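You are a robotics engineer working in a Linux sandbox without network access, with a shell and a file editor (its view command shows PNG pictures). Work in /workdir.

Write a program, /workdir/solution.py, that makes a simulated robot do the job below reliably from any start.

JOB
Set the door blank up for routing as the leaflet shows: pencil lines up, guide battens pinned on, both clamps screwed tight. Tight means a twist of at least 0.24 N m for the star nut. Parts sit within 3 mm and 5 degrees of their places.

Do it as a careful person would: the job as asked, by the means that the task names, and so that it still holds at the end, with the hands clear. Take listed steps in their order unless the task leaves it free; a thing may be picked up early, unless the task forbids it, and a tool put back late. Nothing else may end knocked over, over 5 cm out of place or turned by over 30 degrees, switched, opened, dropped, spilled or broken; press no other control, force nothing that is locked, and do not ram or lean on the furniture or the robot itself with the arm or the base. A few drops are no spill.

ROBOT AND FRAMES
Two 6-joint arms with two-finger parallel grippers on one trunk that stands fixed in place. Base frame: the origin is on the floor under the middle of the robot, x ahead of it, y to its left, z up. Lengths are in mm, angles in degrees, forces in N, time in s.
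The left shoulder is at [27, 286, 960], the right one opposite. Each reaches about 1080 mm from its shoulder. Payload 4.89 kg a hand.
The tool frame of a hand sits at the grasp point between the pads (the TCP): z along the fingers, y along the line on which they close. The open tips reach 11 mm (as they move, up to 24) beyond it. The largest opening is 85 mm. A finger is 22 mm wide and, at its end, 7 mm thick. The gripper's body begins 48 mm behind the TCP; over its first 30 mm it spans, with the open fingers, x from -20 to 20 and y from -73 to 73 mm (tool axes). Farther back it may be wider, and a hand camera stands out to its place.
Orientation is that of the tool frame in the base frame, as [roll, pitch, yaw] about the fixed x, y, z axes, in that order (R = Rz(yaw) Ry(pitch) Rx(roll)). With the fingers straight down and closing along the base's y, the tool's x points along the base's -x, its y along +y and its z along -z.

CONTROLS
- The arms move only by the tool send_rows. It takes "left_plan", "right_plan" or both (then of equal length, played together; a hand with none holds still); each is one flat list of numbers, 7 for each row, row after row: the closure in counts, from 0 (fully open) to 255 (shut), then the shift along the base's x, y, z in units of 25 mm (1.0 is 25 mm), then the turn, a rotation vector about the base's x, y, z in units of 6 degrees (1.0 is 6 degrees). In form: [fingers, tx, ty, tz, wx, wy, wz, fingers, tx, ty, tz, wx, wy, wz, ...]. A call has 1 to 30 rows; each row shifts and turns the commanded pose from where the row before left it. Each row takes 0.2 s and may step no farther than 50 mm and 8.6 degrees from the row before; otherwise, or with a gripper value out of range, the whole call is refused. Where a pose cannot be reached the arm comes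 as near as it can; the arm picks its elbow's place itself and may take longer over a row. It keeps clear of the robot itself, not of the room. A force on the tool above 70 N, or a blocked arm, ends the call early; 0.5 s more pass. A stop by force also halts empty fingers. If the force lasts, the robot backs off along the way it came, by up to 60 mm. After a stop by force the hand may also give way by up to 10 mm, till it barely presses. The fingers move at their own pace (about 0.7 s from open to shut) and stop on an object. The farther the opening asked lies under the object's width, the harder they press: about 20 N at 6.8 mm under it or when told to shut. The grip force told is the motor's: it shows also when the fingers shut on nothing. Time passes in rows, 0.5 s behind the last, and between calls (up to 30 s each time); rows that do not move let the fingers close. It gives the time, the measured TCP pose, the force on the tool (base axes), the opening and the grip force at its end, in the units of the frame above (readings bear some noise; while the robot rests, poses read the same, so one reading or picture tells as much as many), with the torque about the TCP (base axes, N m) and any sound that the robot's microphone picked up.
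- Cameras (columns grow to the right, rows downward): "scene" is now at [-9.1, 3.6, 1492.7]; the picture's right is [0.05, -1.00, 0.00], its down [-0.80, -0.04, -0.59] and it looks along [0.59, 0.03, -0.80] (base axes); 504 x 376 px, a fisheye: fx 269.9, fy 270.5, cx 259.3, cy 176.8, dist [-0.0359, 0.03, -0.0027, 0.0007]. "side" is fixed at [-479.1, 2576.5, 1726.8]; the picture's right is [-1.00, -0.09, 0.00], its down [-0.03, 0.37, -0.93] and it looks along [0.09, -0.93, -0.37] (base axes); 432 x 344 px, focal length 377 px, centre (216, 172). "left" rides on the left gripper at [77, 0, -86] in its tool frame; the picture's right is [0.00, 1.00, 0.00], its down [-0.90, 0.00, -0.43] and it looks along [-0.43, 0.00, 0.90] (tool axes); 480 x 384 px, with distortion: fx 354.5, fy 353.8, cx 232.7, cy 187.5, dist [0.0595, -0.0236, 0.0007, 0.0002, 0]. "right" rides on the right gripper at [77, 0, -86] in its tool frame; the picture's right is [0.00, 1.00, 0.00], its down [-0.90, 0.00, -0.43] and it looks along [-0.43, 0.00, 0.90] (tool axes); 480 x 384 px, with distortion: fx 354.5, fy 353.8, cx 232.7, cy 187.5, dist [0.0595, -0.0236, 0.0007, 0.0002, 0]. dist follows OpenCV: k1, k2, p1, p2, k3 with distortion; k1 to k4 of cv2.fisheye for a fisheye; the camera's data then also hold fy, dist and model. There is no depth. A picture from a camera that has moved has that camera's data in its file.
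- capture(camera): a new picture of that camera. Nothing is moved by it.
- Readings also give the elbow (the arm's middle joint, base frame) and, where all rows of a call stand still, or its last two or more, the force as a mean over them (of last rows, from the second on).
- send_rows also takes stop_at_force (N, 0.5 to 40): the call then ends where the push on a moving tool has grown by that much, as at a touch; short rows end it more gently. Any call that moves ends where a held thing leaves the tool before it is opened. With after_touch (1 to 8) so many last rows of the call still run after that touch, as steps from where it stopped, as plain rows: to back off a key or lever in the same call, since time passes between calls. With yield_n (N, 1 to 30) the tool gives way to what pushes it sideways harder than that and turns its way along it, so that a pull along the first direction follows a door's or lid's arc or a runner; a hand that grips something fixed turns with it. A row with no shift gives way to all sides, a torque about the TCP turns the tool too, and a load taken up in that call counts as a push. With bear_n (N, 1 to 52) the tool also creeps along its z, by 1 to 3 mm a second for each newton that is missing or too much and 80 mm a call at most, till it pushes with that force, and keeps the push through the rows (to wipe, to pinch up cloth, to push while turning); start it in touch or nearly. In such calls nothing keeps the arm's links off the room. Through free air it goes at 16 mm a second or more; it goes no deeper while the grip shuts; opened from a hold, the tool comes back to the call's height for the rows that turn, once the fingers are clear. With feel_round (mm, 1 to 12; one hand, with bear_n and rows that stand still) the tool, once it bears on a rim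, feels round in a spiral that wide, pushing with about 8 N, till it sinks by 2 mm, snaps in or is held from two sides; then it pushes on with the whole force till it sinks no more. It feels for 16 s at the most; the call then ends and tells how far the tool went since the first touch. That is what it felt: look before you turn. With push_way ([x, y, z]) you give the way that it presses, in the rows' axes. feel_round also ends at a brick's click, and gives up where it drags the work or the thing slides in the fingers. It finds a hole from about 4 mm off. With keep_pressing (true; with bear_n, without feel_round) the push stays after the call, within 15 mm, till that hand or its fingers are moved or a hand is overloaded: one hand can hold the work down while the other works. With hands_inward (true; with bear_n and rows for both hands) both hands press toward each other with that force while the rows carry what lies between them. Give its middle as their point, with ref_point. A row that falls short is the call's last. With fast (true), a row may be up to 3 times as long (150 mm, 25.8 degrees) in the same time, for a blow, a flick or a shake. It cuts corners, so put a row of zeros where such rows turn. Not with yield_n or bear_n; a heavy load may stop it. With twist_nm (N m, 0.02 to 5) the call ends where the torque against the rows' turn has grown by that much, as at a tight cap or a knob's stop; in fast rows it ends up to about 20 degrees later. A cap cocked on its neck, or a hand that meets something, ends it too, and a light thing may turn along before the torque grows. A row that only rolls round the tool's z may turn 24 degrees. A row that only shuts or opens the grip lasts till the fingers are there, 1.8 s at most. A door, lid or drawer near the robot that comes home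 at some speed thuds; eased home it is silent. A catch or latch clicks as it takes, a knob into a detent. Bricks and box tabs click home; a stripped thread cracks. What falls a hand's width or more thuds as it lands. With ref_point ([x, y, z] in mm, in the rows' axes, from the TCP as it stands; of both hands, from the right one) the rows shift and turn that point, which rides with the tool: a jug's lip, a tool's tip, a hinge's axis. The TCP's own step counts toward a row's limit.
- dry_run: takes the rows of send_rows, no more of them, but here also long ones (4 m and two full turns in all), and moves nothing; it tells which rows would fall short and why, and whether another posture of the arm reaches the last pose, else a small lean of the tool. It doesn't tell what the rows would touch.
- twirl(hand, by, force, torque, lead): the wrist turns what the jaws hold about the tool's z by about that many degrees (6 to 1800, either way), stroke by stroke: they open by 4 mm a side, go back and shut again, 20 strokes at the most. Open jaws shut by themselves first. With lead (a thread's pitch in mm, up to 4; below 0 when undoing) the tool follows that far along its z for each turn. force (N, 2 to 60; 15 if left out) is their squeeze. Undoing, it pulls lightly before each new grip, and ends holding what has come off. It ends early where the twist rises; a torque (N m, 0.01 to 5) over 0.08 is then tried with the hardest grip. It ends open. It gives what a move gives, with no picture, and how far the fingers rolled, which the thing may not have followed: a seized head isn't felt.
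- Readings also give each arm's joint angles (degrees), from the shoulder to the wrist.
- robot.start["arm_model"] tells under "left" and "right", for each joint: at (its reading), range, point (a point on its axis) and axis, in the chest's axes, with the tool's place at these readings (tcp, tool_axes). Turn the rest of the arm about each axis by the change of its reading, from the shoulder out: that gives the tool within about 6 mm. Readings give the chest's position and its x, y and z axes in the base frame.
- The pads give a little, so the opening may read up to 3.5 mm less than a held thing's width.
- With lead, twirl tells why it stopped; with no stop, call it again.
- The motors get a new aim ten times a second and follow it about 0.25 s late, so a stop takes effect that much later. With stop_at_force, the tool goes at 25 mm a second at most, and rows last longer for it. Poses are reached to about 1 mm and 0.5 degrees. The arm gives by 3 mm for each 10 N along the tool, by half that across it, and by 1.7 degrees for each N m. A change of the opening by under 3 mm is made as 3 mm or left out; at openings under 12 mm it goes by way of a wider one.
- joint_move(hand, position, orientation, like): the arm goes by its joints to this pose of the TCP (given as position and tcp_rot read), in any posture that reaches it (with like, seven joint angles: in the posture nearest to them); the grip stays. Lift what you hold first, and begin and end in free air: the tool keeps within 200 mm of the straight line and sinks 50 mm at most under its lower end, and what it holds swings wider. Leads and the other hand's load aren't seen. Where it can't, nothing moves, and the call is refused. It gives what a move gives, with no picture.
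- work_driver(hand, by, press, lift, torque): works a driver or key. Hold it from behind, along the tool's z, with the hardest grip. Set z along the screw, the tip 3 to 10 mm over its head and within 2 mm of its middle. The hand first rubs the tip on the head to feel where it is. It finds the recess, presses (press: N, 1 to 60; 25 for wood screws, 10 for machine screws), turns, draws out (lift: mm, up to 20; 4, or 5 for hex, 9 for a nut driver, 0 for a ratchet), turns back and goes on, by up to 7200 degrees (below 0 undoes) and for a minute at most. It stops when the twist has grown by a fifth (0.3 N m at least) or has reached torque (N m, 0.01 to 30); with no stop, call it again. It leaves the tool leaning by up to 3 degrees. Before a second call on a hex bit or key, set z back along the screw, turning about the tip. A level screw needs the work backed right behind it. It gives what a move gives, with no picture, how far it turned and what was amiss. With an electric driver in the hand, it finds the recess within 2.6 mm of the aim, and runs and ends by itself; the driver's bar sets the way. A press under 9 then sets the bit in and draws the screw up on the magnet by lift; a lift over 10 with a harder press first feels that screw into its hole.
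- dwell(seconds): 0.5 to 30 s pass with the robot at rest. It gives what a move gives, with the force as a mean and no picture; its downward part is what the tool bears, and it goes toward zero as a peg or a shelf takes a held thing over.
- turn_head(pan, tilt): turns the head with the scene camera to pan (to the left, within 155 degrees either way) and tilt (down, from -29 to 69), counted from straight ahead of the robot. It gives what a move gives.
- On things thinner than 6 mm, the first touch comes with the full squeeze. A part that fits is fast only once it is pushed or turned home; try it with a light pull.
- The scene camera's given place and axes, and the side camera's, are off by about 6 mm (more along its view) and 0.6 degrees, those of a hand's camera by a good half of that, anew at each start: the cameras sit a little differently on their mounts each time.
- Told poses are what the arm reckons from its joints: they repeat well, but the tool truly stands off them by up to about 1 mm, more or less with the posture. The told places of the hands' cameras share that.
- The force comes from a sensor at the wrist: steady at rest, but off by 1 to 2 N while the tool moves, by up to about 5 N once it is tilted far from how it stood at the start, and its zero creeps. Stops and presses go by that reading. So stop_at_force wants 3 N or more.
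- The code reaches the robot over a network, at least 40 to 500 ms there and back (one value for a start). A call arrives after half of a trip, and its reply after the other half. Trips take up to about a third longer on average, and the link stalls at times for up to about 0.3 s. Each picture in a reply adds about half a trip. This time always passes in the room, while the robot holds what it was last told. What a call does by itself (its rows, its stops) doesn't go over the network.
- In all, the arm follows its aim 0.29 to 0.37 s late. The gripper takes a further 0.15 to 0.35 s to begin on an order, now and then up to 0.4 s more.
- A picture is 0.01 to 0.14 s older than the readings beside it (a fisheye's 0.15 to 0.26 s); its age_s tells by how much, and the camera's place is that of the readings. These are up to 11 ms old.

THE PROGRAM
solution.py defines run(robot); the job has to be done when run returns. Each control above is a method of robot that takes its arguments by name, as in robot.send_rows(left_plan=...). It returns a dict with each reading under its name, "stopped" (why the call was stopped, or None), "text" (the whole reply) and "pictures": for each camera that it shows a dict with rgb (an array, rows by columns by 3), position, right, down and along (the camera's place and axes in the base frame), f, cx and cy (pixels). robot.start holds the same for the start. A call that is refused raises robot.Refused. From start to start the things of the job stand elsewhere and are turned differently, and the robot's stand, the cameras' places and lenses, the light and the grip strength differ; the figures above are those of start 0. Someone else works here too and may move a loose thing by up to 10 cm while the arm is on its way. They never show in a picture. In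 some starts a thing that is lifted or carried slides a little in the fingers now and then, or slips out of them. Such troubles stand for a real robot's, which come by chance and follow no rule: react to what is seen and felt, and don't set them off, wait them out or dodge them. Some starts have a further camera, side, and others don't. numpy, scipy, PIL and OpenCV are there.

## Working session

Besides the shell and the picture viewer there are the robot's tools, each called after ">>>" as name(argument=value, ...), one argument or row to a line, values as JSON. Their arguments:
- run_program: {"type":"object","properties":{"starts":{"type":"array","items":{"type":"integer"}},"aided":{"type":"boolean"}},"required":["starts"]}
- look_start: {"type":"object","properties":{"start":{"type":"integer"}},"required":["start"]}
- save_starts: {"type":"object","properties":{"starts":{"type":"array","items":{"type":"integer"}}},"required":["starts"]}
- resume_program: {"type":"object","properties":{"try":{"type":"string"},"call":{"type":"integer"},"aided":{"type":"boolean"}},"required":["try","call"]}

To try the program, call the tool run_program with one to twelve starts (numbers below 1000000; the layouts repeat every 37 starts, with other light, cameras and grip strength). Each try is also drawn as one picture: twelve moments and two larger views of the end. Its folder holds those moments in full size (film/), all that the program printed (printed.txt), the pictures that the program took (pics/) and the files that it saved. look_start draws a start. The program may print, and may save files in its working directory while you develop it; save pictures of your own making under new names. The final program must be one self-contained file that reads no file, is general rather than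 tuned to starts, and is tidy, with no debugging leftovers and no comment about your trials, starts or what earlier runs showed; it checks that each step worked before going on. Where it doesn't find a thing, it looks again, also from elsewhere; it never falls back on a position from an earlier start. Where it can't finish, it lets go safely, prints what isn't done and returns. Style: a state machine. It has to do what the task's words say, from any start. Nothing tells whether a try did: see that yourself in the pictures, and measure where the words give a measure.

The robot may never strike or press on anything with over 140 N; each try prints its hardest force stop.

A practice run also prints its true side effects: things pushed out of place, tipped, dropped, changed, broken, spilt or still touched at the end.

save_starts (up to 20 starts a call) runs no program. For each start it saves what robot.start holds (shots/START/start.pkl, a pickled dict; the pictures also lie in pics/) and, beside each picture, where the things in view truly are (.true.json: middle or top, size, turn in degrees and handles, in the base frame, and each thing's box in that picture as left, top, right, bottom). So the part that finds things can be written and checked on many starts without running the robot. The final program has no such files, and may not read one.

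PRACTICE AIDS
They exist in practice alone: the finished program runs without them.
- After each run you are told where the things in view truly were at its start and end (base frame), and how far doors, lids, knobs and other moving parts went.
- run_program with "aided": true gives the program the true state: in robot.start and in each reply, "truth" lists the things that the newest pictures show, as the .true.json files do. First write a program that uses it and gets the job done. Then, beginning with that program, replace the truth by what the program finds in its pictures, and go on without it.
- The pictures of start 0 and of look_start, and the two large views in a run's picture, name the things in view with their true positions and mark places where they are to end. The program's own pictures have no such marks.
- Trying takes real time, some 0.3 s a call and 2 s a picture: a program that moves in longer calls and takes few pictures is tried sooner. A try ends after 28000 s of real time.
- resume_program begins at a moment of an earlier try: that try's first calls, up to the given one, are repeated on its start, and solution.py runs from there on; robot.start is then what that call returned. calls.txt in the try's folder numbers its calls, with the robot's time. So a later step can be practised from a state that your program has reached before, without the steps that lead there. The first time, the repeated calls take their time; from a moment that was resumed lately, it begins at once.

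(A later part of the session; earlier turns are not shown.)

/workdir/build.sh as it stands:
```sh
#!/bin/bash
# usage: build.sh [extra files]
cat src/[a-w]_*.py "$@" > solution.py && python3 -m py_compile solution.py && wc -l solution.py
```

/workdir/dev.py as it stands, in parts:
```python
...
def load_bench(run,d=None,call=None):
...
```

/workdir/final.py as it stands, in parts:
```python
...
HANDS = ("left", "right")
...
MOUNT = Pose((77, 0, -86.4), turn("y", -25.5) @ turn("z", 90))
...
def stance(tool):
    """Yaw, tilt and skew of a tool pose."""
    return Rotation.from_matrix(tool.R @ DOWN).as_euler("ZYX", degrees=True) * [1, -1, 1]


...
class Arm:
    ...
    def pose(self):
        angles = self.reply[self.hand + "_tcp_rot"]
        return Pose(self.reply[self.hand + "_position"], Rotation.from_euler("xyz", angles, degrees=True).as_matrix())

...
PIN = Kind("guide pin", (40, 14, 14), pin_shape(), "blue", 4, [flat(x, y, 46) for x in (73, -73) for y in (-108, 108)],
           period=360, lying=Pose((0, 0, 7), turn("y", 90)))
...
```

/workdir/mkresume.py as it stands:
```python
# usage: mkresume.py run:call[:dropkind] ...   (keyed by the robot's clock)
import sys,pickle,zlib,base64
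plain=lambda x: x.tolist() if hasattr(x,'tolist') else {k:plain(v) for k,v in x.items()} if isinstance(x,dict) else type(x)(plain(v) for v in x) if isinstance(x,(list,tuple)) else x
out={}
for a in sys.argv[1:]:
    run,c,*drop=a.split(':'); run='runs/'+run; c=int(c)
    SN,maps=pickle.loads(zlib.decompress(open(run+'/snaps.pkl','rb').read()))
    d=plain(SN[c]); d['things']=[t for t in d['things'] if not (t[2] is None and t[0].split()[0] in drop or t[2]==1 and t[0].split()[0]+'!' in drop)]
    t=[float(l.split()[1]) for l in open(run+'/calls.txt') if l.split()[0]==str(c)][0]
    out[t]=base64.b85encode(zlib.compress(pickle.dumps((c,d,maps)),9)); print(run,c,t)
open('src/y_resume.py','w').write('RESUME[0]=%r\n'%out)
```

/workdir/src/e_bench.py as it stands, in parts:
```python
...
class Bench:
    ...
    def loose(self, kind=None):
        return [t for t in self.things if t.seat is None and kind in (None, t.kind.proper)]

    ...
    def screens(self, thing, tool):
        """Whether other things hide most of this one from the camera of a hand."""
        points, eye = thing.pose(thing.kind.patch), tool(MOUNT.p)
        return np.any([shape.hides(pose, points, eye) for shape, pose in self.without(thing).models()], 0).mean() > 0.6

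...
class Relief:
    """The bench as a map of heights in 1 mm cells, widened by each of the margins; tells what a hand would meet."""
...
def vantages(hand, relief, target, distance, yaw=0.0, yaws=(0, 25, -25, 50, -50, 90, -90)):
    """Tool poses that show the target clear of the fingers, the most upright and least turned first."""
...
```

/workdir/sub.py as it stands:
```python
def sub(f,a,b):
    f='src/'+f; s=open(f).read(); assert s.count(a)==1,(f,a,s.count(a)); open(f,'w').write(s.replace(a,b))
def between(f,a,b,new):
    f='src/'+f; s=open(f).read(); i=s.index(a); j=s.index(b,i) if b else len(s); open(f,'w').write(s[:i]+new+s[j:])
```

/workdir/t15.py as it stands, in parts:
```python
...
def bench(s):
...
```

```bash
cd /workdir && python3 mkresume.py 029_start146:325 && ./build.sh src/x_exp.py src/y_resume.py && cat src/h_job.py
```

```text
runs/029_start146 325 623.8
2194 solution.py


# ---------------------------------------------------------------- the job

USUAL_TABLE_HEIGHT = 740.0
PARKED = {"left": hand_pose((440, 460, 1220)), "right": hand_pose((440, -370, 1220))}
SURVEY = {"right": ((700, -440), (930, -440), (930, -150), (700, -150)),
          "left": ((700, 440), (930, 440), (930, 150), (700, 150))}
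CAUGHT = {STRIP: 6.0, DOOR: 8.0, LONG: 7.0, SHORT: 4.5, PIN: 8.0, BAR: 5.0, NUT: 8.0}
PRESS_DOWN = [0.0, 0.0, -1.0]
ASIDE = defaultdict(lambda: 2.9, {LONG: 1.9})
PROUD = defaultdict(lambda: 5.0, {SHORT: 4.5, PIN: 3.5, NUT: 2.8})
FOUND = defaultdict(lambda: 0.8, {PIN: 0.53})
TRIES_PER_PART = 30
PITCH, TIGHTENING_TORQUE = 1.25, 0.35


def misfit(kind, pose, place):
    """How far a part stands aside from a place, and how far over it, at the most."""
    points = np.array([(0, 0, -10), (0, 0, 14)]) if kind in (PIN, NUT) else kind.skin[kind.skin[:, 2] == 0]
    misses = [place.local(variant(points)) - points for variant in variants(kind, pose)]
    return min((norm(miss[:, :2]).max(), miss[:, 2].max()) for miss in misses)


class Setback(Exception):
    """A step has failed; the job goes on from a fresh plan."""


class Job:
    """A state machine: each state is a method that returns the next one."""

    def __init__(self, robot):
        self.robot = robot
        self.arms = {hand: Arm(robot, hand) for hand in HANDS}
        self.arm = self.arms["right"]
        links, hand = posture("right", self.arm.pose)[2], self.arm.pose(ANY_OPENING)
        self.bench = Bench(USUAL_TABLE_HEIGHT, min(links[:, 1].min() - LINK_RADIUS - 1, hand[:, 1].min() - 13))
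        self.jigs = {}
        self.move = self.held = None
        self.tight = False
        self.most_seated, self.tries, self.trouble = 0, 0, "too many tries"

    def run(self, state):
        endings = {self.give_up: self.park, self.park: self.report, self.report: None}
        while state:
            note(state.__name__)
            try:
                state = state()
            except (Setback, self.robot.Refused, ValueError, cv2.error) as why:
                note("SETBACK", why, "" if isinstance(why, Setback) else traceback.format_exc()[-700:])
                self.tries, self.trouble = self.tries + 1, why
                state = endings.get(state, self.recover)
            if state and state not in endings and self.tries > TRIES_PER_PART:
                state = self.give_up

    # -------- moving and looking

    def use(self, hand):
        """Makes this the working arm, after parking the other."""
        for other in self.arms.values():
            parked = PARKED[other.hand].moved((0, max(0.0, self.bench.wall + 235 - PARKED[other.hand].p[1]), 0))
            if other.hand != hand and norm(other.pose.p - parked.p) > 30:
                self.arm = other
                if not self.travel(parked):
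                    raise Setback("there was no way to park the %s arm" % other.hand)
        self.arm = self.arms[hand]
        self.bench.jig = self.jigs.get(hand, self.bench.jig)

    def travel(self, goal, opening=None):
        """Takes the working hand, with what it holds, to the goal by a free way; tells whether there was one."""
        arm, bench, carrying = self.arm, self.bench, self.held is not None
        if opening is not None and opening < arm.opening - 3:
            arm.grip(opening)
        skin = ANY_OPENING if (opening or 0) > arm.opening + 3 else np.vstack(hand_skin(round(arm.opening)))
        if carrying:
            bench, skin = bench.without(self.move.thing), np.vstack([skin, self.held(self.move.thing.kind.skin)])
        relief = Relief(bench)
        way = relief.route(arm.hand, arm.pose, goal, skin)
        if way is None:
            note("no way", arm.pose, goal)
            return False
        arm.asked = arm.asked if opening is None else opening
        rows = relief.low_rows(arm.hand, way, skin) if carrying else rows_along(arm.hand, way, 48.0)
        if not arm.send(rows + [goal]):
            note(arm.reply["stopped"], off(arm.pose, goal), [l for l in arm.reply["text"].split("\n") if "out of reach" in l])
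            raise Setback("the %s arm was stopped on its way" % arm.hand)
        if carrying:
            self.keep_hold()
        return True

    def withdraw(self):
        """Raises the hand until it could open wide."""
        arm, relief = self.arm, Relief(self.bench)
        way = [arm.pose]
        while len(way) < 8 and (len(way) < 3 or relief.gap(way[-1](ANY_OPENING), 8) < 9):
            way.append(way[-1].raised(20))
        arm.go(way[2], drawn_in(arm.hand, way[-1]))

    def look_at(self, target, distance, wanted=None, **choice):
        """A view of the target by the working hand, as a list: empty where it finds no place to look from."""
        tools = vantages(self.arm.hand, Relief(self.bench), np.array(target, float), distance, **choice)
        if wanted:
            tools = sorted(itertools.islice(tools, 80), key=lambda tool: self.bench.screens(wanted, tool))
        for tool in itertools.islice(tools, 6):
            if self.travel(tool, 85.0):
                return [self.arm.look()]
        return []

    def look_round(self, target, distance):
        """Two views of the target from places apart."""
        yaw, aside = 0.5 * stance(self.arm.pose)[0], 0.2 * distance * turn("z", 135 + 70 * self.tries)[:, 0]
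        return [view for side in SIGNS for view in self.look_at(target + side * aside, distance, yaw=yaw)]

    def scan(self):
        """Views of the whole table, from a little elsewhere after each setback."""
        views, shift = [], 45 * turn("z", 100 * self.tries)[:, 0] * bool(self.tries)
        for hand in ("right", "left"):
            self.use(hand)
            for x, y in SURVEY[hand]:
                views += self.look_at(shift + (x, y, self.bench.table), 400.0)
            if not any(view.hand == hand for view in views):
                raise Setback("the %s hand found no place to look from" % hand)
        return views

    # -------- getting to know the bench

    def find_wall(self):
        """The table's right edge tells how far the right arm may go."""
        self.use("right")
        views = self.look_at((780, -520, self.bench.table), 480.0)
        edge = views and table_edge(views, self.bench.table, 1)
        if edge:
            self.bench.wall = min(self.bench.wall, edge - 10)
        return self.survey

    def survey(self):
        """Finds the jig, learns from it how each hand's camera sits, and maps the table."""
        bench, views, jigs = self.bench, self.scan(), {}
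        bench.jig = find_jig(views, bench.table)
        if bench.jig is None:
            raise Setback("the jig was not found")
        for hand, side in (("left", 1), ("right", -1)):
            self.use(hand)
            own = [view for view in views if view.hand == hand]
            for yaw in (70, 0, -75):
                own += self.look_at(bench.jig((-20, side * 50, 15)), 300.0, yaw=side * yaw, yaws=(0, 10, -10))
            self.arm.mount, jigs[hand], support = calibrate(own, bench.jig)
            note(hand, self.arm.mount.p - MOUNT.p, jigs[hand], support)
            if support < 0.7:
                raise Setback("the jig's edges don't match in the %s hand's pictures" % hand)
        bench.jig, bench.table = jigs["right"], np.mean([jig.p[2] for jig in jigs.values()]) - BOARD
        wall, bench.front = (table_edge(views, bench.table, axis) for axis in (1, 0))
        if wall is None or bench.front is None:
            raise Setback("the table's edges were not found")
        bench.wall, self.jigs = wall - 15, jigs
        self.take_stock(views)
        return self.choose

    def take_stock(self, views):
        for kinds in (FLAT_KINDS, (PIN,)):
            find_things(views, self.bench, kinds)
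            map_clutter(views, self.bench)
        note(self.bench.table, self.bench.wall, self.bench.front, len(self.bench.things))

    def search(self):
        """Looks over the whole table again, and on the jig for the parts that are still missing."""
        bench, views = self.bench, self.scan()
        refresh(views, bench)
        self.take_stock(views)
        missing = [kind for kind in ORDER if bench.missing(kind) > 0]
        views = self.look_round(bench.jig((0, 0, 30)), 420.0) if missing else []
        for kind in missing if views else ():
            found = locate(kind.postures, views, bench, bench.jig, 150.0)
            bench.things += [thing for thing in found[:1] if thing.support > FOUND[kind] - 0.08]
        kind = self.next_seat()[0]
        if not bench.loose(kind):
            self.tries += 6
            raise Setback("a %s was not found" % kind.name)
        return self.choose

    # -------- taking a part

    def next_seat(self, kinds=ORDER):
        filled = [thing.seat for thing in self.bench.things]
        return next(((kind, seat) for kind in kinds for seat in kind.seats if seat not in filled), (None, None))

    def plan(self, things):
        """Plans a move for one of these things; where there is none, they have to be looked for anew."""
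        kind = things[0].kind.proper
        self.move = best_move(self.bench, things, self.next_seat([kind])[1], aside=kind is not self.next_seat()[0])
        if self.move is None:
            note("NO GRIP")
            self.bench.things = [thing for thing in self.bench.things if thing not in things]
            self.tries, self.trouble = self.tries + 3, "no grip was found for a " + kind.name
        return self.move is not None

    def choose(self):
        seated = len(self.bench.things) - len(self.bench.loose())
        if seated > self.most_seated:
            self.most_seated, self.tries = seated, 0
        self.move, self.tight, self.tries = None, False, self.tries + 1
        kind, seat = self.next_seat()
        if kind is None:
            return self.park
        things = self.bench.over(kind, seat)[:1] or self.bench.loose(kind)
        if not things or not self.plan(things):
            return self.search
        note(self.move.hand, self.move.thing, KNAME[self.move.thing.kind].count("*"), stance(self.move.tool), "cost %.1f" % self.move.cost, self.move.seat)
        return self.approach

    def approach(self):
        """Looks at the thing from above, and once more from just over the grip, as it may have been moved."""
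        bench, thing = self.bench, self.move.thing
        self.use(self.move.hand)
        views = self.look_at(thing.pose.p, 170.0 + 0.55 * thing.kind.size[0], thing, yaw=stance(self.move.tool)[0] * 0.6)
        count = len(bench.loose(thing.kind.proper))
        if views and thing in refresh(views, bench, thing):
            return self.check if len(bench.loose(thing.kind.proper)) < count else self.choose
        if not self.plan([thing]):
            return self.search
        move = self.move
        self.use(move.hand)
        if not self.travel(move.tool.raised(HOVER), move.opening):
            raise Setback("there was no way to the " + thing.kind.name)
        kind, before = thing.kind, move.tool
        there = bench.screens(thing, self.arm.pose) or refit(thing, [self.arm.look()], bench)
        if not there or thing.kind is not kind or norm(move.tool.p - before.p) > 3:
            raise Setback("the %s has moved" % thing.kind.name)
        note(thing, move.tool.p - before.p, stance(move.tool), move.opening)
        return self.grasp if move.grip.width else self.shove

    def shove(self):
        """Sets the shut fingertips down behind the thing and pushes it along."""
        move, arm = self.move, self.arm
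        arm.go(move.tool.raised(20))
        arm.go(move.tool, step=5.0, stop_at_force=4.0)
        note("at", off(arm.pose, move.tool), arm.force)
        if arm.pose.p[2] > move.tool.p[2] + 1.5:
            raise Setback("the fingers did not get behind the " + move.thing.kind.name)
        start, (shift, _) = arm.pose, move.shoved(move.distance + Shove.GAP)
        arm.go(move.tool.moved(shift), step=5.0, stop_at_force=10.0)
        note("shoved", move.grip.family[1], move.grip.steer, move.distance, arm.reply["stopped"] is None, norm(arm.pose.p - start.p), arm.force)
        move.thing.pose = move.shoved(max(0.0, norm(arm.pose.p - start.p) - Shove.GAP))[1]
        self.bench.failed_grips[move.grip.family] += 1
        arm.go(arm.pose.moved(-3 * unit(shift)))
        self.withdraw()
        return self.choose

    def holding(self):
        width = self.move.grip.width
        return max(1.5, width - 4) < self.arm.opening < width + 4

    def keep_hold(self):
        if not self.holding():
            raise Setback("the %s slipped out" % self.move.thing.kind.name)

    def grasp(self):
        move, arm = self.move, self.arm
        arm.go(move.tool.raised(24))
        if arm.go(move.tool, step=8.0, stop_at_force=5.0) or arm.pose.p[2] < move.tool.p[2] + 1.0:
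            note("at", off(arm.pose, move.tool))
            miss = move.tool.local(arm.pose.p) * [1, 0, 1]
            arm.grip(max(0.0, move.grip.width - 10))
            note("width", arm.opening, arm.force)
            if self.holding():
                self.held, move.thing.seat = move.grip.pose.inv().moved(-miss), None
                arm.go(arm.pose.raised(HOVER - 12), step=12.0)
                if move.thing.kind is DOOR and not self.bench.loose(REST):
                    self.bench.things.append(Thing(REST, move.thing.pose.at_height(self.bench.table)))
                self.keep_hold()
                return self.carry if move.seat else self.turn_over if move.way else self.lay_down
            arm.grip(move.opening)
        raise Setback("the grip on the %s missed" % move.thing.kind.name)

    def lay_down(self):
        """Lays the held thing on the place planned for it, else on any free one or back where it was."""
        move, arm, bench = self.move, self.arm, self.bench
        relief, kind = Relief(bench.without(move.thing)), move.thing.kind
        others = itertools.islice(free_places(relief, kind, arm.pose), 40)
        places = [move.target] * (move.seat is None) + [place for other in others for place in variants(kind, other)]
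        places.insert(0 if kind is DOOR and move.seat else len(places), move.source)
        for hold, place in itertools.product((self.held.inv(), move.grip.pose), places):
            goal = resting(bench, place * hold, move.grip)
            cost, opening = hold_cost(relief, arm.hand, goal, move.grip)
            if cost < 6 and self.travel(goal.raised(20)):
                arm.go(goal.raised(0.3), step=4.0, stop_at_force=4.0)
                move.thing.pose, self.held = place, None
                arm.grip(opening)
                self.withdraw()
                return self.inspect if move.seat else self.choose
        raise Setback("there was no place to lay the %s down" % kind.name)

    def turn_over(self):
        """Sets a part that had fallen over down again, turned back, and draws the fingers out from under it."""
        move, arm = self.move, self.arm
        if not self.travel(move.way[0]):
            raise Setback("there was no way to turn the %s over" % move.thing.kind.name)
        arm.go(*move.way[1:], step=12.0, stop_at_force=15.0)
        note("turned", arm.reply["stopped"] is None, off(arm.pose, move.way[-1]), arm.force, arm.opening)
        move.thing.pose, self.held = move.target, None
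        arm.grip(move.release)
        arm.go(arm.pose * Pose((0, 0, -25)), step=10.0)
        self.withdraw()
        return self.check

    # -------- putting a part into its seat

    def feel_load(self, view):
        """Measures how the thing sits between the pads."""
        thing, known = self.move.thing, view.tool * self.held
        pose, support = fit_in_hand(thing.kind, view, known, self.bench.without(thing).models())
        note("in hand", off(pose, known), "%.2f" % support)
        if support > 0.55:
            self.held = view.tool.inv() * pose

    def over_seat(self, inward, height, offset=(0, 0)):
        """The tool's pose that has the held part at a point of its way into the seat."""
        move = self.move
        toward = -np.sign(move.seat.p) * ((0, 1, 0) if move.thing.kind is SHORT else (1, 0, 0))
        return self.bench.jig * move.target.moved(inward * toward + (*offset, height)) * self.held.inv()

    def carry(self):
        kind = self.move.thing.kind
        if kind is not PIN:
            self.feel_load(self.arm.look())
        inward, height = WAYS_IN[kind][0]
        if not self.travel(self.over_seat(inward, height + 4)):
            raise Setback("there was no way to the seat of the " + kind.name)
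        return self.insert if kind is PIN else self.seat

    def sight_seat(self):
        """Measures the held part and the jig afresh from where the hand hovers."""
        move, arm, bench = self.move, self.arm, self.bench
        view = arm.look()
        self.feel_load(view)
        others = bench.without(move.thing).models()[1:] + [(move.thing.kind.shape, view.tool * self.held)]
        jig, support = fit_pose(JIG.shape, self.jigs[arm.hand], [view], (0.4, 0.4, 0.3, 0, 0, 0.1), others, 4.0)
        note("jig", off(jig, self.jigs[arm.hand]), "%.2f" % support)
        bench.jig = jig if support > 0.6 else self.jigs[arm.hand]
        relief, last = Relief(bench.without(move.thing)), self.over_seat(*WAYS_IN[move.thing.kind][-1])
        if not relief.reaches(arm.hand, last, 0.0) or not relief.room(last.raised(1.5), move.grip.width):
            raise Setback("the %s has slid too far in the fingers" % move.thing.kind.name)

    def feel_about(self, middle, radius):
        """Bears lightly on a part that has caught and circles round the middle, so that it drops in."""
        z, rows = self.arm.pose.p[2], []
        for i in range(24):
            size, angle = radius * min(1.0, (i + 2) / 14, (23 - i) / 3), i * np.pi / 3.5
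            swing = turn("z", 0.3 * size * np.sin(1.7 * angle))
            rows.append(Pose((*(middle.p[:2] + size * np.array([np.cos(angle), np.sin(angle)])), z), swing @ middle.R))
        self.arm.send(rows, bear_n=5.0, push_way=PRESS_DOWN)

    def lower(self, inward, height):
        """Takes the held part to the next point of its way in; tells whether it got there."""
        arm, goal = self.arm, self.over_seat(inward, height)
        if arm.pose.p[2] < goal.p[2] + 1.5:
            return arm.go(goal, step=3.0)
        for radius in (1.2, 2.2, None):
            arm.go(goal, step=2.0, stop_at_force=4.5)
            note("   ", height, arm.reply["stopped"] is None, off(arm.pose, goal), arm.force)
            self.keep_hold()
            if arm.pose.p[2] < goal.p[2] + 1.2:
                return True
            if radius is None or self.move.thing.kind is NUT:
                return False
            self.feel_about(goal, radius)
            note("felt", arm.reply["stopped"], off(arm.pose, goal), arm.force)

    def is_down(self):
        """Whether all of the held part has come down to where it is to be let go."""
        self.keep_hold()
        move, view = self.move, self.arm.look()
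        self.feel_load(view)
        kind = move.thing.kind
        place = (self.bench.jig * move.target).raised(WAYS_IN[kind][-1][1])
        miss = place.local(view.tool(self.held(kind.skin))) - kind.skin
        note("miss", miss.min(0), miss.max(0))
        return miss[:, 2].max() < CAUGHT[kind]

    def seat(self):
        kind, arm = self.move.thing.kind, self.arm
        (inward, height), *way = WAYS_IN[kind]
        for _ in range(3):
            self.sight_seat()
            arm.go(self.over_seat(inward, height - 2), step=6.0)
            if all(self.lower(*point) for point in way) and kind is SHORT:
                self.feel_about(self.over_seat(0.3, 0), 1.1)
            if self.is_down():
                return self.release
            note("CAUGHT")
            arm.go(arm.pose.at_height(self.over_seat(inward, height + 4).p[2]), self.over_seat(inward, height + 4), step=12.0)
            self.keep_hold()
        raise Setback("the %s would not go into its seat" % kind.name)

    def insert(self):
        """Tries the pin's tip in its hole, then a little nearer and farther as the camera sees it."""
        arm = self.arm
        ahead = self.bench.jig.R.T @ unit(arm.pose.R[:, 2] * [1, 1, 0])
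        for shift in (0, -2.5, 2.5, -5, 5):
            self.sight_seat()
            over, entered, deep = (self.over_seat(0, height, shift * ahead[:2]) for height in (28, 21, 11))
            arm.go(over, step=4.0)
            if arm.go(entered, step=1.0, stop_at_force=3.5):
                arm.go(deep, step=2.0, stop_at_force=6.0)
            note(shift, arm.reply["stopped"] is None, off(arm.pose, deep), arm.force)
            if self.is_down():
                return self.release
            note("CAUGHT")
            arm.go(arm.pose.at_height(over.p[2] + 7), step=8.0)
            self.keep_hold()
        raise Setback("a pin would not go into its hole")

    def release(self):
        move = self.move
        move.thing.pose, move.placed, self.held = self.bench.jig * move.target, True, None
        self.arm.grip(move.release)
        self.withdraw()
        return {PIN: self.push_home, NUT: self.screw}.get(move.thing.kind, self.check)

    def push_home(self):
        """Presses on the pin's head with the lower corner of the shut fingertips."""
        move, arm = self.move, self.arm
        place = self.bench.jig * move.target
        home = Pose(place((0, 0, 14)), (place * move.grip.pose).R) * Pose((-11, 0, -tip_reach(0)))
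        if not self.travel(home.raised(34), 0.0):
            raise Setback("there was no way to the pin's head")
        arm.go(home.raised(18))
        arm.go(home.raised(-4), step=2.0, stop_at_force=10.0)
        note("pushed", arm.reply["stopped"] is None, arm.pose.p - home.p, arm.force)
        if arm.pose.p[2] > home.p[2] + 1.0:
            arm.send([arm.pose] * 10, bear_n=25.0, push_way=PRESS_DOWN)
            note("pushed harder", arm.pose.p - home.p, arm.force)
        self.withdraw()
        return self.check

    def screw(self):
        """Twirls the nut down its stud until the twist rises; one that has bound too high is first undone a little."""
        move, arm = self.move, self.arm
        home = self.bench.jig * move.target * move.grip.pose
        if not self.travel(home.raised(HOVER), move.release):
            raise Setback("there was no way to the nut")
        arm.go(home.raised(24))
        for _ in range(6):
            arm.go(home.raised(np.clip(arm.pose.p[2] - home.p[2], 0, 7)), step=4.0, stop_at_force=5.0)
            by, lead = (-720, -PITCH) if self.tight else (1800, PITCH)
            arm.reply = self.robot.twirl(hand=arm.hand, by=by, force=15, torque=TIGHTENING_TORQUE, lead=lead)
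            arm.asked = arm.opening
            note(arm.reply["stopped"], arm.pose.p - home.p)
            self.tight = by > 0 and "twist" in (arm.reply["stopped"] or "")
            if self.tight:
                break
        arm.grip(move.release)
        self.withdraw()
        return self.check

    # -------- checking

    def sight(self, thing, seat, views, spread=70.0):
        """A part as the views show it, about a seat or round where it was, and how far it is aside from and over the seat."""
        rest, kind, fits = self.bench.without(thing), thing.kind.proper, [Thing(thing.kind, thing.pose)]
        if seat:
            others = rest.models()
            jig, _ = fit_pose(JIG.shape, self.jigs[self.arm.hand], views, (0.6, 0.6, 0.4, 0, 0, 0.1), others[1:] + [thing.model], 4.0)
            starts = [flat(0, 0, z) * spin for z in ((0, 7, 13) if kind in (PIN, NUT) else (0,)) for spin in kind.rests[:4]]
            freedom = (2, 2, 2, 1, 1, 8) if kind is NUT else (2, 2, 2, 0.7, 1.5, 1)
            fits += [Thing(kind, *fit_pose(kind.shape, jig * seat * start, views, freedom, others)) for start in starts]
        if views and not self.tight and ranked(fits)[0].support < 0.85:
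            fits += locate([kind] if thing.seat else kind.postures, views, rest, thing.pose, spread)[:1]
        seen = ranked(fits)[0]
        note("SIGHT", kind.name, kind.postures.index(seen.kind), off(seen.pose, jig * seat) if seat else seen.pose, np.array([fit.support for fit in fits[1:]]))
        return (seen, *(misfit(kind, seen.pose, jig * seat) if seat and seen.kind is kind else (np.inf, np.inf)))

    def review(self, views, leeway=0.0):
        """Seated parts that have been knocked aside count as loose again, with those that lie on them."""
        bench = self.bench
        for thing in [t for t in bench.things if t.seat and t.kind in (LONG, SHORT, BAR) and t is not self.move.thing]:
            above = [t for t in bench.over(thing.kind, thing.seat) if t.seat] if thing.seat else ()
            if (thing.seat and not any(t.kind in (PIN, NUT) for t in above)
                    and colour_share(thing, views, bench.without(thing).models())[0] > 0.6):
                seen, aside, _ = self.sight(thing, thing.seat, views)
                if seen.support > 0.75 and aside > ASIDE[thing.kind] + leeway and norm(seen.pose.p - thing.pose.p) > 1.5:
                    note("KNOCKED", aside)
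                    thing.kind, thing.pose = seen.kind, seen.pose
                    for loosened in [thing] + above:
                        loosened.seat = None

    def inspect(self):
        self.review(self.look_round(self.bench.jig((0, 0, 30)), 380.0))
        return self.check

    def check(self):
        """Looks where the part has come to rest: in its seat, part way in, or somewhere about."""
        move, bench, thing, kind = self.move, self.bench, self.move.thing, self.move.thing.kind.proper
        seat = move.seat if move.seat and norm(thing.pose.p[:2] - (bench.jig * move.seat).p[:2]) < 60 else None
        sure, sightings = min(FOUND[kind], 0.65 if move.placed else 1.0), []
        for distance, spread in ((200.0 + 0.5 * kind.size[0], 70.0), (320.0 + 0.4 * kind.size[0], 110.0), (480.0, 150.0)):
            views = self.look_round(thing.pose.p, distance)
            sightings.append(self.sight(thing, seat, views, spread))
            seen, aside, over = max(sightings, key=lambda sighting: sighting[0].support)
            if seen.support > sure:
                break
        bench.things = bench.without(thing).things
        if seen.support < sure - 0.08:
            raise Setback("the %s was not found again" % kind.name)
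        thing.kind, thing.pose = seen.kind, seen.pose
        bench.things.append(thing)
        if aside < ASIDE[kind] and over < PROUD[kind] and (self.tight or kind is not NUT):
            thing.pose, thing.seat = seen.pose if kind is NUT else bench.jig * seat, seat
            bench.failed_grips.clear()
        elif aside < ASIDE[kind] and (kind is NUT or kind is PIN and bench.failed_grips[move.grip.family] < 2):
            self.tries += 5
            bench.failed_grips[move.grip.family] += 1
            return self.screw if kind is NUT else self.push_home
        self.review(views, 1.0)
        return self.choose

    # -------- setbacks and the end

    def recover(self):
        if not self.jigs:
            self.tries += 6
            return self.survey
        if self.move:
            self.bench.failed_grips[self.move.grip.family] += 1
        if self.held is not None and self.holding():
            return self.lay_down
        fell, self.held = self.held and self.arm.pose * self.held, None
        self.withdraw()
        if fell:
            note("FELL", fell)
            self.move.thing.pose = fell.at_height(min(fell.p[2], self.bench.table + 60))
        return self.check if fell else self.choose

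    def give_up(self):
        """Sets down whatever is held where the hand is."""
        print("Gave up:", self.trouble)
        arm, held, self.held = self.arm, self.held, None
        if held is not None:
            arm.go(arm.pose.at_height(self.bench.table), step=4.0, stop_at_force=4.0)
            arm.grip(self.move.opening)
        self.withdraw()
        return self.park

    def park(self):
        self.use("left")
        self.use("right")
        return self.report

    def report(self):
        for kind in ORDER:
            missing = len(kind.seats) - sum(t.kind is kind and t.seat is not None for t in self.bench.things)
            if missing:
                print("Not done: %d x %s" % (missing, kind.name))
        return None


def run(robot):
    job = Job(robot)
    job.run(job.find_wall)
```

>>> resume_program(
  try="029_start146",
  call=325,
  aided=true,
)

```text
start 146: the program ran to its end; ended at 1153 s after 183 calls; force stops 0; side effects: none; picture: runs/031_start146/film.png
truly, at the start (base frame, mm): door blank middle [865.0, 256.0, 768.0], turned 4.0 degrees; guide pin middle [754.0, 479.0, 747.0], turned 50.0 degrees; guide pin middle [630.0, 237.0, 747.0], turned 153.0 degrees; backing strip middle [659.0, 79.0, 749.0], turned -89.0 degrees; long guide batten middle [926.0, -269.0, 748.0], turned 5.0 degrees; short guide batten middle [886.0, -381.0, 748.0], turned -82.0 degrees; clamp bar middle [937.0, -560.0, 746.0], turned -10.0 degrees; backing strip middle [664.0, -175.0, 749.0], turned -89.0 degrees; long guide batten middle [832.0, -324.0, 748.0], turned -2.0 degrees; short guide batten middle [893.0, -489.0, 748.0], turned -98.0 degrees; clamp bar middle [768.0, -555.0, 746.0], turned -174.0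 degrees; star nut middle [737.0, -489.0, 750.0], turned -7.0 degrees; star nut middle [700.0, -411.0, 750.0], turned 55.0 degrees; guide pin block middle [670.0, 315.0, 751.0], turned -90.0 degrees
truly, at the end (base frame, mm): door blank middle [840.0, -40.0, 779.0], turned 90.0 degrees; guide pin middle [913.0, 68.0, 795.0], turned 120.0 degrees; guide pin middle [767.0, -148.0, 795.0], turned 82.0 degrees; guide pin middle [951.0, 48.0, 747.0], turned 167.0 degrees; backing strip middle [783.0, -40.0, 764.0], turned -90.0 degrees; long guide batten middle [767.0, -40.0, 793.0], turned 90.0 degrees; short guide batten middle [840.0, -148.0, 793.0], turned -90.0 degrees; clamp bar middle [937.0, -560.0, 746.0], turned -10.0 degrees; backing strip middle [897.0, -40.0, 764.0], turned -90.0 degrees; long guide batten middle [913.0, -40.0, 793.0], turned 90.0 degrees; short guide batten middle [840.0, 68.0, 793.0], turned -90.0 degrees; clamp bar middle [768.0, -555.0, 746.0], turned -174.0 degrees; star nut middle [737.0, -489.0, 750.0], turned -7.0 degrees; star nut middle [700.0, -411.0, 750.0], turned 55.0 degrees
Gave up: too many tries
Not done: 1 x guide pin
Not done: 2 x clamp bar
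Not done: 2 x star nut
seated 10 calls 508 real 841 [] caught 0
```

```bash
cd /workdir && cut -c1-200 runs/031_start146/log.txt | head -90; ls runs/031_start146/pics | head -60
```

```text
[choose@326] left guide pin at (952.2, 54.2, 747.4; yaw 73.21, lean 90.00) 0 [-4.79 8. -22. ] cost 18.1 None; [approach] #0; [check] #1; #2; SIGHT guide pin 0 (952.5, 54.1, 747.3; yaw 75.92, lean 90.0
[choose@332] left guide pin at (952.5, 54.1, 747.3; yaw 75.92, lean 90.00) 0 [-2.08 8. -22. ] cost 19.5 None; [approach] #3; [check] #4; #5; SIGHT guide pin 0 (952.6, 53.8, 747.2; yaw 75.88, lean 90.0
[choose@338] left guide pin at (952.6, 53.8, 747.2; yaw 75.88, lean 90.00) 0 [-2.12 8. -22. ] cost 19.5 None; [approach] #6; [check] #7; #8; SIGHT guide pin 0 (952.3, 53.9, 747.2; yaw 75.90, lean 90.0
[choose@344] left guide pin at (952.3, 53.9, 747.2; yaw 75.90, lean 90.00) 0 [-2.1 8. -22. ] cost 19.5 None; [approach] #9; [check] #10; #11; SIGHT guide pin 0 (952.4, 54.0, 747.3; yaw 76.49, lean 90.
[choose@350] left guide pin at (952.4, 54.0, 747.3; yaw 76.49, lean 90.00) 0 [-1.51 8. -22. ] cost 19.4 None; [approach] #12; [check] #13; #14; SIGHT guide pin 0 (952.4, 54.1, 747.2; yaw 75.70, lean 9
[choose@356] left guide pin at (952.4, 54.1, 747.2; yaw 75.70, lean 90.00) 0 [-2.3 8. -22. ] cost 20.1 None; [approach] #15; [check] #16; #17; SIGHT guide pin 0 (952.2, 54.3, 747.3; yaw 75.90, lean 90
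[choose@362] left guide pin at (952.2, 54.3, 747.3; yaw 75.90, lean 90.00) 0 [-2.1 8. -22. ] cost 19.9 None; [approach] #18; [check] #19; #20; SIGHT guide pin 0 (952.1, 53.9, 747.3; yaw 75.37, lean 90
[choose@368] left guide pin at (952.1, 53.9, 747.3; yaw 75.37, lean 90.00) 0 [-2.63 8. -22. ] cost 20.2 None; [approach] #21; [check] #22; #23; SIGHT guide pin 0 (952.4, 53.9, 747.2; yaw 75.93, lean 9
[choose@374] left guide pin at (952.4, 53.9, 747.2; yaw 75.93, lean 90.00) 0 [-2.07 8. -22. ] cost 19.5 None; [approach] #24; [check] #25; #26; SIGHT guide pin 0 (952.3, 54.1, 747.1; yaw 75.62, lean 9
[choose@380] left guide pin at (952.3, 54.1, 747.1; yaw 75.62, lean 90.00) 0 [-2.38 8. -22. ] cost 20.2 None; [approach] #27; [check] #28; #29; SIGHT guide pin 0 (952.3, 54.1, 747.2; yaw 75.85, lean 9
[choose@386] left guide pin at (952.3, 54.1, 747.2; yaw 75.85, lean 90.00) 0 [-2.15 8. -22. ] cost 19.5 None; [approach] #30; [check] #31; #32; SIGHT guide pin 0 (952.3, 54.1, 747.0; yaw 75.88, lean 9
[choose@392] left guide pin at (952.3, 54.1, 747.0; yaw 75.88, lean 90.00) 0 [-2.12 8. -22. ] cost 19.5 None; [approach] #33; [check] #34; #35; SIGHT guide pin 0 (952.3, 53.9, 747.3; yaw 75.95, lean 9
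[choose@398] left guide pin at (952.3, 53.9, 747.3; yaw 75.95, lean 90.00) 0 [-2.05 8. -22. ] cost 19.5 None; [approach] #36; [check] #37; #38; SIGHT guide pin 0 (952.4, 54.0, 747.5; yaw 75.86, lean 9
[choose@404] left guide pin at (952.4, 54.0, 747.5; yaw 75.86, lean 90.00) 0 [-2.14 8. -22. ] cost 19.5 None; [approach] #39; [check] #40; #41; SIGHT guide pin 0 (952.5, 54.1, 747.3; yaw 75.87, lean 9
[choose@410] left guide pin at (952.5, 54.1, 747.3; yaw 75.87, lean 90.00) 0 [-2.13 8. -22. ] cost 19.5 None; [approach] #42; [check] #43; #44; SIGHT guide pin 0 (952.3, 54.1, 746.9; yaw 75.84, lean 9
[choose@416] left guide pin at (952.3, 54.1, 746.9; yaw 75.84, lean 90.00) 0 [-2.16 8. -22. ] cost 20.1 None; [approach] #45; [check] #46; #47; SIGHT guide pin 0 (952.4, 53.9, 747.4; yaw 76.07, lean 9
[choose@422] left guide pin at (952.4, 53.9, 747.4; yaw 76.07, lean 90.00) 0 [-1.93 8. -22. ] cost 19.5 None; [approach] #48; [check] #49; #50; SIGHT guide pin 0 (952.4, 53.9, 747.2; yaw 75.28, lean 9
[choose@428] left guide pin at (952.4, 53.9, 747.2; yaw 75.28, lean 90.00) 0 [-2.72 8. -22. ] cost 20.3 None; [approach] #51; [check] #52; #53; SIGHT guide pin 0 (952.2, 54.0, 747.5; yaw 76.20, lean 9
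[choose@434] left guide pin at (952.2, 54.0, 747.5; yaw 76.20, lean 90.00) 0 [-1.8 8. -22. ] cost 19.4 None; [approach] #54; [check] #55; #56; SIGHT guide pin 0 (952.3, 54.1, 747.4; yaw 75.76, lean 90
[choose@440] left guide pin at (952.3, 54.1, 747.4; yaw 75.76, lean 90.00) 0 [-2.24 8. -22. ] cost 19.5 None; [approach] #57; [check] #58; #59; SIGHT guide pin 0 (952.3, 53.9, 747.0; yaw 75.81, lean 9
[choose@446] left guide pin at (952.3, 53.9, 747.0; yaw 75.81, lean 90.00) 0 [-2.19 8. -22. ] cost 19.5 None; [approach] #60; [check] #61; #62; SIGHT guide pin 0 (952.5, 54.0, 747.2; yaw 76.08, lean 9
[choose@452] left guide pin at (952.5, 54.0, 747.2; yaw 76.08, lean 90.00) 0 [-1.92 8. -22. ] cost 19.5 None; [approach] #63; [check] #64; #65; SIGHT guide pin 0 (952.4, 54.1, 747.4; yaw 75.79, lean 9
[choose@458] left guide pin at (952.4, 54.1, 747.4; yaw 75.79, lean 90.00) 0 [-2.21 8. -22. ] cost 19.5 None; [approach] #66; [check] #67; #68; SIGHT guide pin 0 (952.4, 53.9, 747.1; yaw 75.86, lean 9
[choose@464] left guide pin at (952.4, 53.9, 747.1; yaw 75.86, lean 90.00) 0 [-2.14 8. -22. ] cost 19.5 None; [approach] #69; [check] #70; #71; SIGHT guide pin 0 (952.3, 54.1, 747.2; yaw 76.02, lean 9
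[choose@470] left guide pin at (952.3, 54.1, 747.2; yaw 76.02, lean 90.00) 0 [-1.98 8. -22. ] cost 19.5 None; [approach] #72; [check] #73; #74; SIGHT guide pin 0 (952.4, 54.0, 747.3; yaw 75.82, lean 9
[choose@476] left guide pin at (952.4, 54.0, 747.3; yaw 75.82, lean 90.00) 0 [-2.18 8. -22. ] cost 19.5 None; [approach] #75; [check] #76; #77; SIGHT guide pin 0 (952.5, 54.1, 747.3; yaw 76.00, lean 9
[choose@482] left guide pin at (952.5, 54.1, 747.3; yaw 76.00, lean 90.00) 0 [-2. 8. -22.] cost 19.5 None; [approach] #78; [check] #79; #80; SIGHT guide pin 0 (952.3, 54.0, 747.1; yaw 75.60, lean 90.0
[choose@488] left guide pin at (952.3, 54.0, 747.1; yaw 75.60, lean 90.00) 0 [-2.4 8. -22. ] cost 20.2 None; [approach] #81; [check] #82; #83; SIGHT guide pin 0 (952.3, 54.1, 747.0; yaw 75.67, lean 90
[choose@494] left guide pin at (952.3, 54.1, 747.0; yaw 75.67, lean 90.00) 0 [-2.33 8. -22. ] cost 20.1 None; [approach] #84; [check] #85; #86; SIGHT guide pin 0 (952.3, 54.0, 747.2; yaw 75.93, lean 9
[choose@500] left guide pin at (952.3, 54.0, 747.2; yaw 75.93, lean 90.00) 0 [-2.07 8. -22. ] cost 19.5 None; [approach] #87; [check] #88; #89; SIGHT guide pin 0 (952.3, 54.2, 747.1; yaw 75.59, lean 9
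[choose@506] left guide pin at (952.3, 54.2, 747.1; yaw 75.59, lean 90.00) 0 [-2.41 8. -22. ] cost 20.2 None; [give_up] [park] [report]
371_left.json
371_left.png
374_left.json
374_left.png
376_left.json
376_left.png
378_left.json
378_left.png
381_left.json
381_left.png
383_left.json
383_left.png
385_left.json
385_left.png
387_left.json
387_left.png
389_left.json
389_left.png
391_left.json
391_left.png
394_left.json
394_left.png
396_left.json
396_left.png
398_left.json
398_left.png
400_left.json
400_left.png
402_left.json
402_left.png
404_left.json
404_left.png
407_left.json
407_left.png
409_left.json
409_left.png
411_left.json
411_left.png
413_left.json
413_left.png
415_left.json
415_left.png
417_left.json
417_left.png
419_left.json
419_left.png
422_left.json
422_left.png
424_left.json
424_left.png
426_left.json
426_left.png
428_left.json
428_left.png
430_left.json
430_left.png
432_left.json
432_left.png
434_left.json
434_left.png
```

```bash
cd /workdir && sed -n '/^def refresh/,/^def [a-z_]*(/p' src/f_find.py && sed -n '/^def refit/,/^def [a-z_]*(/p' src/f_find.py && cat src/e_bench.py && cat show.py && python3 show.py runs/031_start146 '[0,1,2]' 3 1.0
```

```text
def refresh(views, bench, wanted=None):
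    """Follows the loose things in view; returns those that have gone from their places."""
    gone = []
    for thing in bench.loose():
        seen, coloured = colour_share(thing, views, bench.without(thing).models())
        if (seen > 0.6 or thing is wanted) and not refit(thing, views, bench) and (coloured < 0.85 or thing is wanted):
            gone.append(thing)
    bench.things = [t for t in bench.things if t not in gone or t.kind is REST]
    find_things(views, bench, FLAT_KINDS + (PIN,))
    return gone


def fit_in_hand(kind, view, known, others=()):
def refit(thing, views, bench):
    """Brings a loose thing's pose and posture up to date; tells whether it still lies about there."""
    kind, rest = thing.kind, bench.without(thing)
    others = rest.models()
    if kind is PIN:
        fits = [Thing(PIN, *fit_pose(PIN.shape, thing.pose, views, PIN_AT_REST, others, 4.5, flat(*thing.pose((0, 0, 7)))))]
        fits += [pin.doubted(0.05) for pin in find_pins(views, rest) if norm(pin.pose.p - thing.pose.p) < 15]
    else:
        fit = lambda posture, pose: Thing(posture, *fit_pose(posture.shape, pose, views, ON_TABLE, others, 7.0, flat(*pose.p)))
        fits = [fit(kind, thing.pose)]
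        if fits[0].support < 0.85:
            fits += [fit(other, thing.pose * spin).doubted(0.15) for other in kind.proper.postures for spin in other.rests[:4]
                     if other is not kind]
    fits = [fit for fit in ranked(fits) if fit.support > (0.45 if fit.kind is kind else 0.73)
            and colour_share(fit, views, others)[1] > 0.6]
    if fits:
        thing.kind, thing.pose = fits[0].kind, fits[0].pose
    return bool(fits)


def refresh(views, bench, wanted=None):


# ---------------------------------------------------------------- what is known of the bench

MAP_CORNER, MAP_SIZE = np.array([350.0, -850.0]), (1000, 1700)
MARGINS = (8, 4, 2, 1)


class Bench:
    """The table, the jig and the things on them, as far as they have been seen."""

    def __init__(self, table, wall):
        self.table, self.wall, self.front = table, wall, None
        self.jig = None
        self.things = []
        self.failed_grips = Counter()
        self.clutter = np.zeros(MAP_SIZE, np.float32)
        self.backdrop = np.zeros(MAP_SIZE, bool)

    def loose(self, kind=None):
        return [t for t in self.things if t.seat is None and kind in (None, t.kind.proper)]

    def missing(self, kind):
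        return kind.count - sum(t.kind.proper is kind for t in self.things)

    def without(self, thing):
        rest = copy.copy(self)
        rest.things = [t for t in self.things if t is not thing]
        return rest

    def models(self):
        return [(JIG.shape, self.jig)] + [t.model for t in self.things]

    def on_table(self, points, inset=-15):
        """Which points lie over the table, and not behind the foot of the leaflet."""
        cells = map_cells(points)
        return (points[..., 0] > self.front + inset) & (points[..., 1] > self.wall) & ~self.backdrop[cells[..., 0], cells[..., 1]]

    def fills(self, points):
        """Which of the points lie in the table or in something known."""
        inside = points[..., 2] < self.table
        for shape, pose in self.models():
            local = pose.local(points)
            for low, high in shape.boxes:
                inside |= ((low < local) & (local < high)).all(-1)
        return inside

    def screens(self, thing, tool):
        """Whether other things hide most of this one from the camera of a hand."""
        points, eye = thing.pose(thing.kind.patch), tool(MOUNT.p)
        return np.any([shape.hides(pose, points, eye) for shape, pose in self.without(thing).models()], 0).mean() > 0.6

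    def over(self, kind, seat):
        """The parts in or over a seat, besides those that are seated below it, the highest first."""
        place, later = self.jig * seat, ORDER[ORDER.index(kind) + 1:]
        parts = [t for t in self.things if t.kind.proper in (later if t.seat else ORDER)
                 and (np.abs(place.local(t.pose(t.kind.skin))[:, :2]) < np.abs(kind.skin[:, :2]).max(0) + 2).all(1).any()]
        return sorted(parts, key=lambda t: -t.pose(t.kind.skin)[:, 2].mean() - ORDER.index(t.kind.proper))


def map_cells(points):
    return np.clip((points[..., :2] - MAP_CORNER).round().astype(int), 0, np.array(MAP_SIZE) - 1)


class Relief:
    """The bench as a map of heights in 1 mm cells, widened by each of the margins; tells what a hand would meet."""

    def __init__(self, bench):
        self.bench = bench
        heights = bench.clutter.copy()
        hulls = [pose(hull) for shape, pose in bench.models() for hull in shape.hulls()] if bench.jig else []
        for hull in sorted(hulls, key=lambda h: h[:, 2].max()):
            cells = cv2.convexHull(((hull[:, :2] - MAP_CORNER)[:, ::-1] * 16).round().astype(np.int32))
            cv2.fillConvexPoly(heights, cells, float(hull[:, 2].max() - bench.table), shift=4)
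        heights = np.maximum(heights, bench.clutter)
        self.layers = {}
        for margin in range(1, MARGINS[0] + 1):
            heights = cv2.dilate(heights, cv2.getStructuringElement(cv2.MORPH_CROSS if margin % 2 else cv2.MORPH_RECT, (3, 3)))
            if margin in MARGINS:
                self.layers[margin] = heights

    def gaps(self, points, margin):
        """The heights of the points over whatever stands within the margin of them."""
        cells = map_cells(points)
        return points[:, 2] - self.layers[margin][cells[:, 0], cells[:, 1]] - self.bench.table

    def gap(self, points, margin):
        return -np.inf if points[:, 1].min() < self.bench.wall + margin + 4 else self.gaps(points, margin).min()

    def reaches(self, hand, tool, spare=2.0):
        """Whether the arm gets there with its links clear of the wall and the bench."""
        reach, roll, joints = posture(hand, tool)
        if reach < spare or abs(roll) > ROLL_LIMIT or joints[:, 1].min() < self.bench.wall + LINK_RADIUS + spare - 2:
            return False
        around = np.array([(0, 0, -1), (0.7, 0, -0.7), (-0.7, 0, -0.7), (0, 0.7, -0.7), (0, -0.7, -0.7)]) * (LINK_RADIUS - 12)
        return self.gap((joints[:, None] + around).reshape(-1, 3), 4) > 3 + min(spare, 2)

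    def room(self, tool, opening):
        """The widest margin that the hand keeps from everything round it, or 0."""
        fingers, body = (tool(points) for points in hand_skin(round(opening)))
        for margin in MARGINS:
            if self.gap(fingers, margin) > 0.4 and self.gap(body, max(margin, 2)) > 3:
                return margin
        return 0

    def passable(self, hand, way, skin):
        """Whether the hand and its load, given as points in the tool's frame, go freely along the waypoints."""
        for start, goal in zip(way, way[1:]):
            upright = norm(goal.p[:2] - start.p[:2]) < 0.5 and np.abs(goal.R - start.R).max() < 0.01
            if not all(self.reaches(hand, tool, -1.0) and (upright or self.gap(tool(skin), 8) > 8)
                       for tool in sweep(hand, start, goal, 15.0)):
                return False
        return True

    def exits(self, hand, end, height, skin):
        """Free ways from a pose up to a height over the table and aside, each with how far aside it leads."""
        top = end.raised(max(0.0, self.bench.table + height - end(skin)[:, 2].min()))
        rise = next((p for p in (top, end.raised((top.p[2] - end.p[2]) / 2)) if posture(hand, p)[0] > 0), end)
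        home = unit((SHOULDERS[hand] - end.p) * [1, 1, 0])
        for pull in np.array([(0, 0, 0), (0, 50, 0), (-70, 0, 0), (-60, 50, 0), (0, 120, 0), 130 * home, (-140, 120, 0), 240 * home]):
            way = [end, rise, drawn_in(hand, top.moved(pull))]
            if self.passable(hand, way, skin):
                yield norm(pull), way

    def route(self, hand, start, goal, skin):
        """Waypoints of a free way: straight, else over the things between, else round by the table's front."""
        if self.passable(hand, [start, goal], skin):
            return [start, goal]
        for count, height in itertools.product((1, 3, 8), (35, 60, 90, 125, 170, 230)):
            pairs = itertools.product(*(itertools.islice(self.exits(hand, end, height, skin), count) for end in (start, goal)))
            for (_, out), (_, back) in sorted(pairs, key=lambda pair: pair[0][0] + pair[1][0]):
                if self.passable(hand, [out[-1], back[-1]], skin):
                    return without_repeats(out + back[::-1])
        return None

    def low_rows(self, hand, way, skin):
        """Rows along the way, lowered to pass just over what stands under them, so that a load has not far to fall."""
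        rows = way[:1] + rows_along(hand, way, 32.0)
        heights, loads = np.array([tool.p[2] for tool in rows]), np.array([tool(skin) for tool in rows])
        along = np.r_[0, norm(np.diff(loads[..., :2], axis=0)).max(1).clip(0, 30).cumsum()]
        spare = np.minimum([self.gap(load, 8) - 12 for load in loads], loads[..., 2].min(1) - self.bench.table - 36).clip(0)
        spare[[0, -1]] = 0
        needed = (heights - spare - (np.abs(along[:, None] - along) - 30).clip(0)).max(1)
        low = without_repeats([tool.at_height(z) for tool, z in zip(rows, np.minimum(heights, needed))])
        return (low if self.passable(hand, low, skin) else rows)[1:]


def drawn_in(hand, tool):
    """The pose, moved toward the shoulder as far as it takes to be within easy reach."""
    inward = unit((SHOULDERS[hand] - tool.p) * [1, 1, 0])
    for _ in range(20):
        if posture(hand, tool)[0] > 8:
            break
        tool = tool.moved(8 * inward)
    return tool


def vantages(hand, relief, target, distance, yaw=0.0, yaws=(0, 25, -25, 50, -50, 90, -90)):
    """Tool poses that show the target clear of the fingers, the most upright and least turned first."""
    options = []
    for swing, tilt, skew in itertools.product(yaws, range(-20, 41, 10), (0, 12, -12, 24, -24, 36, -36)):
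        tool = hand_pose((0, 0, 0), yaw + swing, tilt, skew)
        camera = tool * MOUNT
        sight = camera.R @ unit(np.array([0, -0.12, 1.0]))
        slant = np.degrees(np.arccos(-sight[2]))
        options.append((slant + abs(swing) / 6 + abs(skew) / 10, tool.moved(target - distance * sight - camera.p)))
    for _, tool in sorted(options, key=lambda option: option[0]):
        if relief.reaches(hand, tool, 8.0) and relief.gap(tool(ANY_OPENING), 8) > 12:
            yield tool
import sys
exec(open('dev.py').read())
def sheet(ims,name,cols=3,f=1.0):
    out=[]
    for i,im in ims:
        im=cv2.resize(im[::-1,::-1,::-1],None,fx=f,fy=f,interpolation=cv2.INTER_AREA if f<1 else cv2.INTER_CUBIC); cv2.putText(im,str(i),(5,20),0,0.6,(0,255,255),2); out.append(im)
    grid(out,name,cols)
if __name__=='__main__':
    S=shots(sys.argv[1]); idx=[i for i in eval(sys.argv[2]) if i<len(S)]
    sheet([('%d %s'%(i,S[i]['tag']),S[i]['rgb']) for i in idx],'v/a.png',int(sys.argv[3]),float(sys.argv[4]))
```

View /workdir/v/a.png

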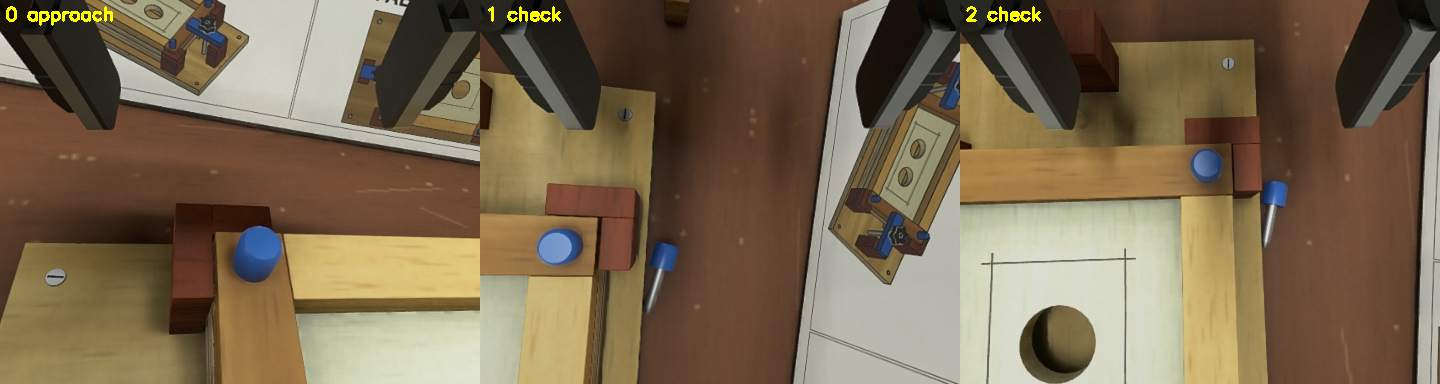

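```bash
cd /workdir && cat > e1.py <<'EOF'
from sub import *
sub('h_job.py','''        if wanted:
            tools = sorted(itertools.islice(tools, 80), key=lambda tool: self.bench.screens(wanted, tool))
        for tool in itertools.islice(tools, 6):
''','''        for tool in itertools.islice((tool for tool in tools if not (wanted and self.bench.screens(wanted, tool))), 6):
''')
EOF
python3 e1.py && ./build.sh src/x_exp.py && cat > t55.py <<'EOF'
exec(open('dev.py').read())
import time
b=load_bench('runs/029_start146',call=325); t=b.loose(PIN)[0]
t0=time.time()
for h in HANDS:
  for yaw in (-3,50):
    L=[(i,stance(tool).round(),tool(MOUNT.p).round()) for i,tool in enumerate(vantages(h,Relief(b),t.pose.p,170+.55*PIN.size[0],yaw=yaw)) if not b.screens(t,tool)]
    print(h,yaw,len(L),L[:3],time.time()-t0)
EOF
python3 t55.py; ./build.sh src/x_exp.py src/y_resume.py
```

```text
2191 solution.py
left -3 0 [] 0.1037437915802002
left 50 0 [] 0.2229771614074707
right -3 0 [] 0.3052084445953369
right 50 0 [] 0.3636014461517334
2192 solution.py
```

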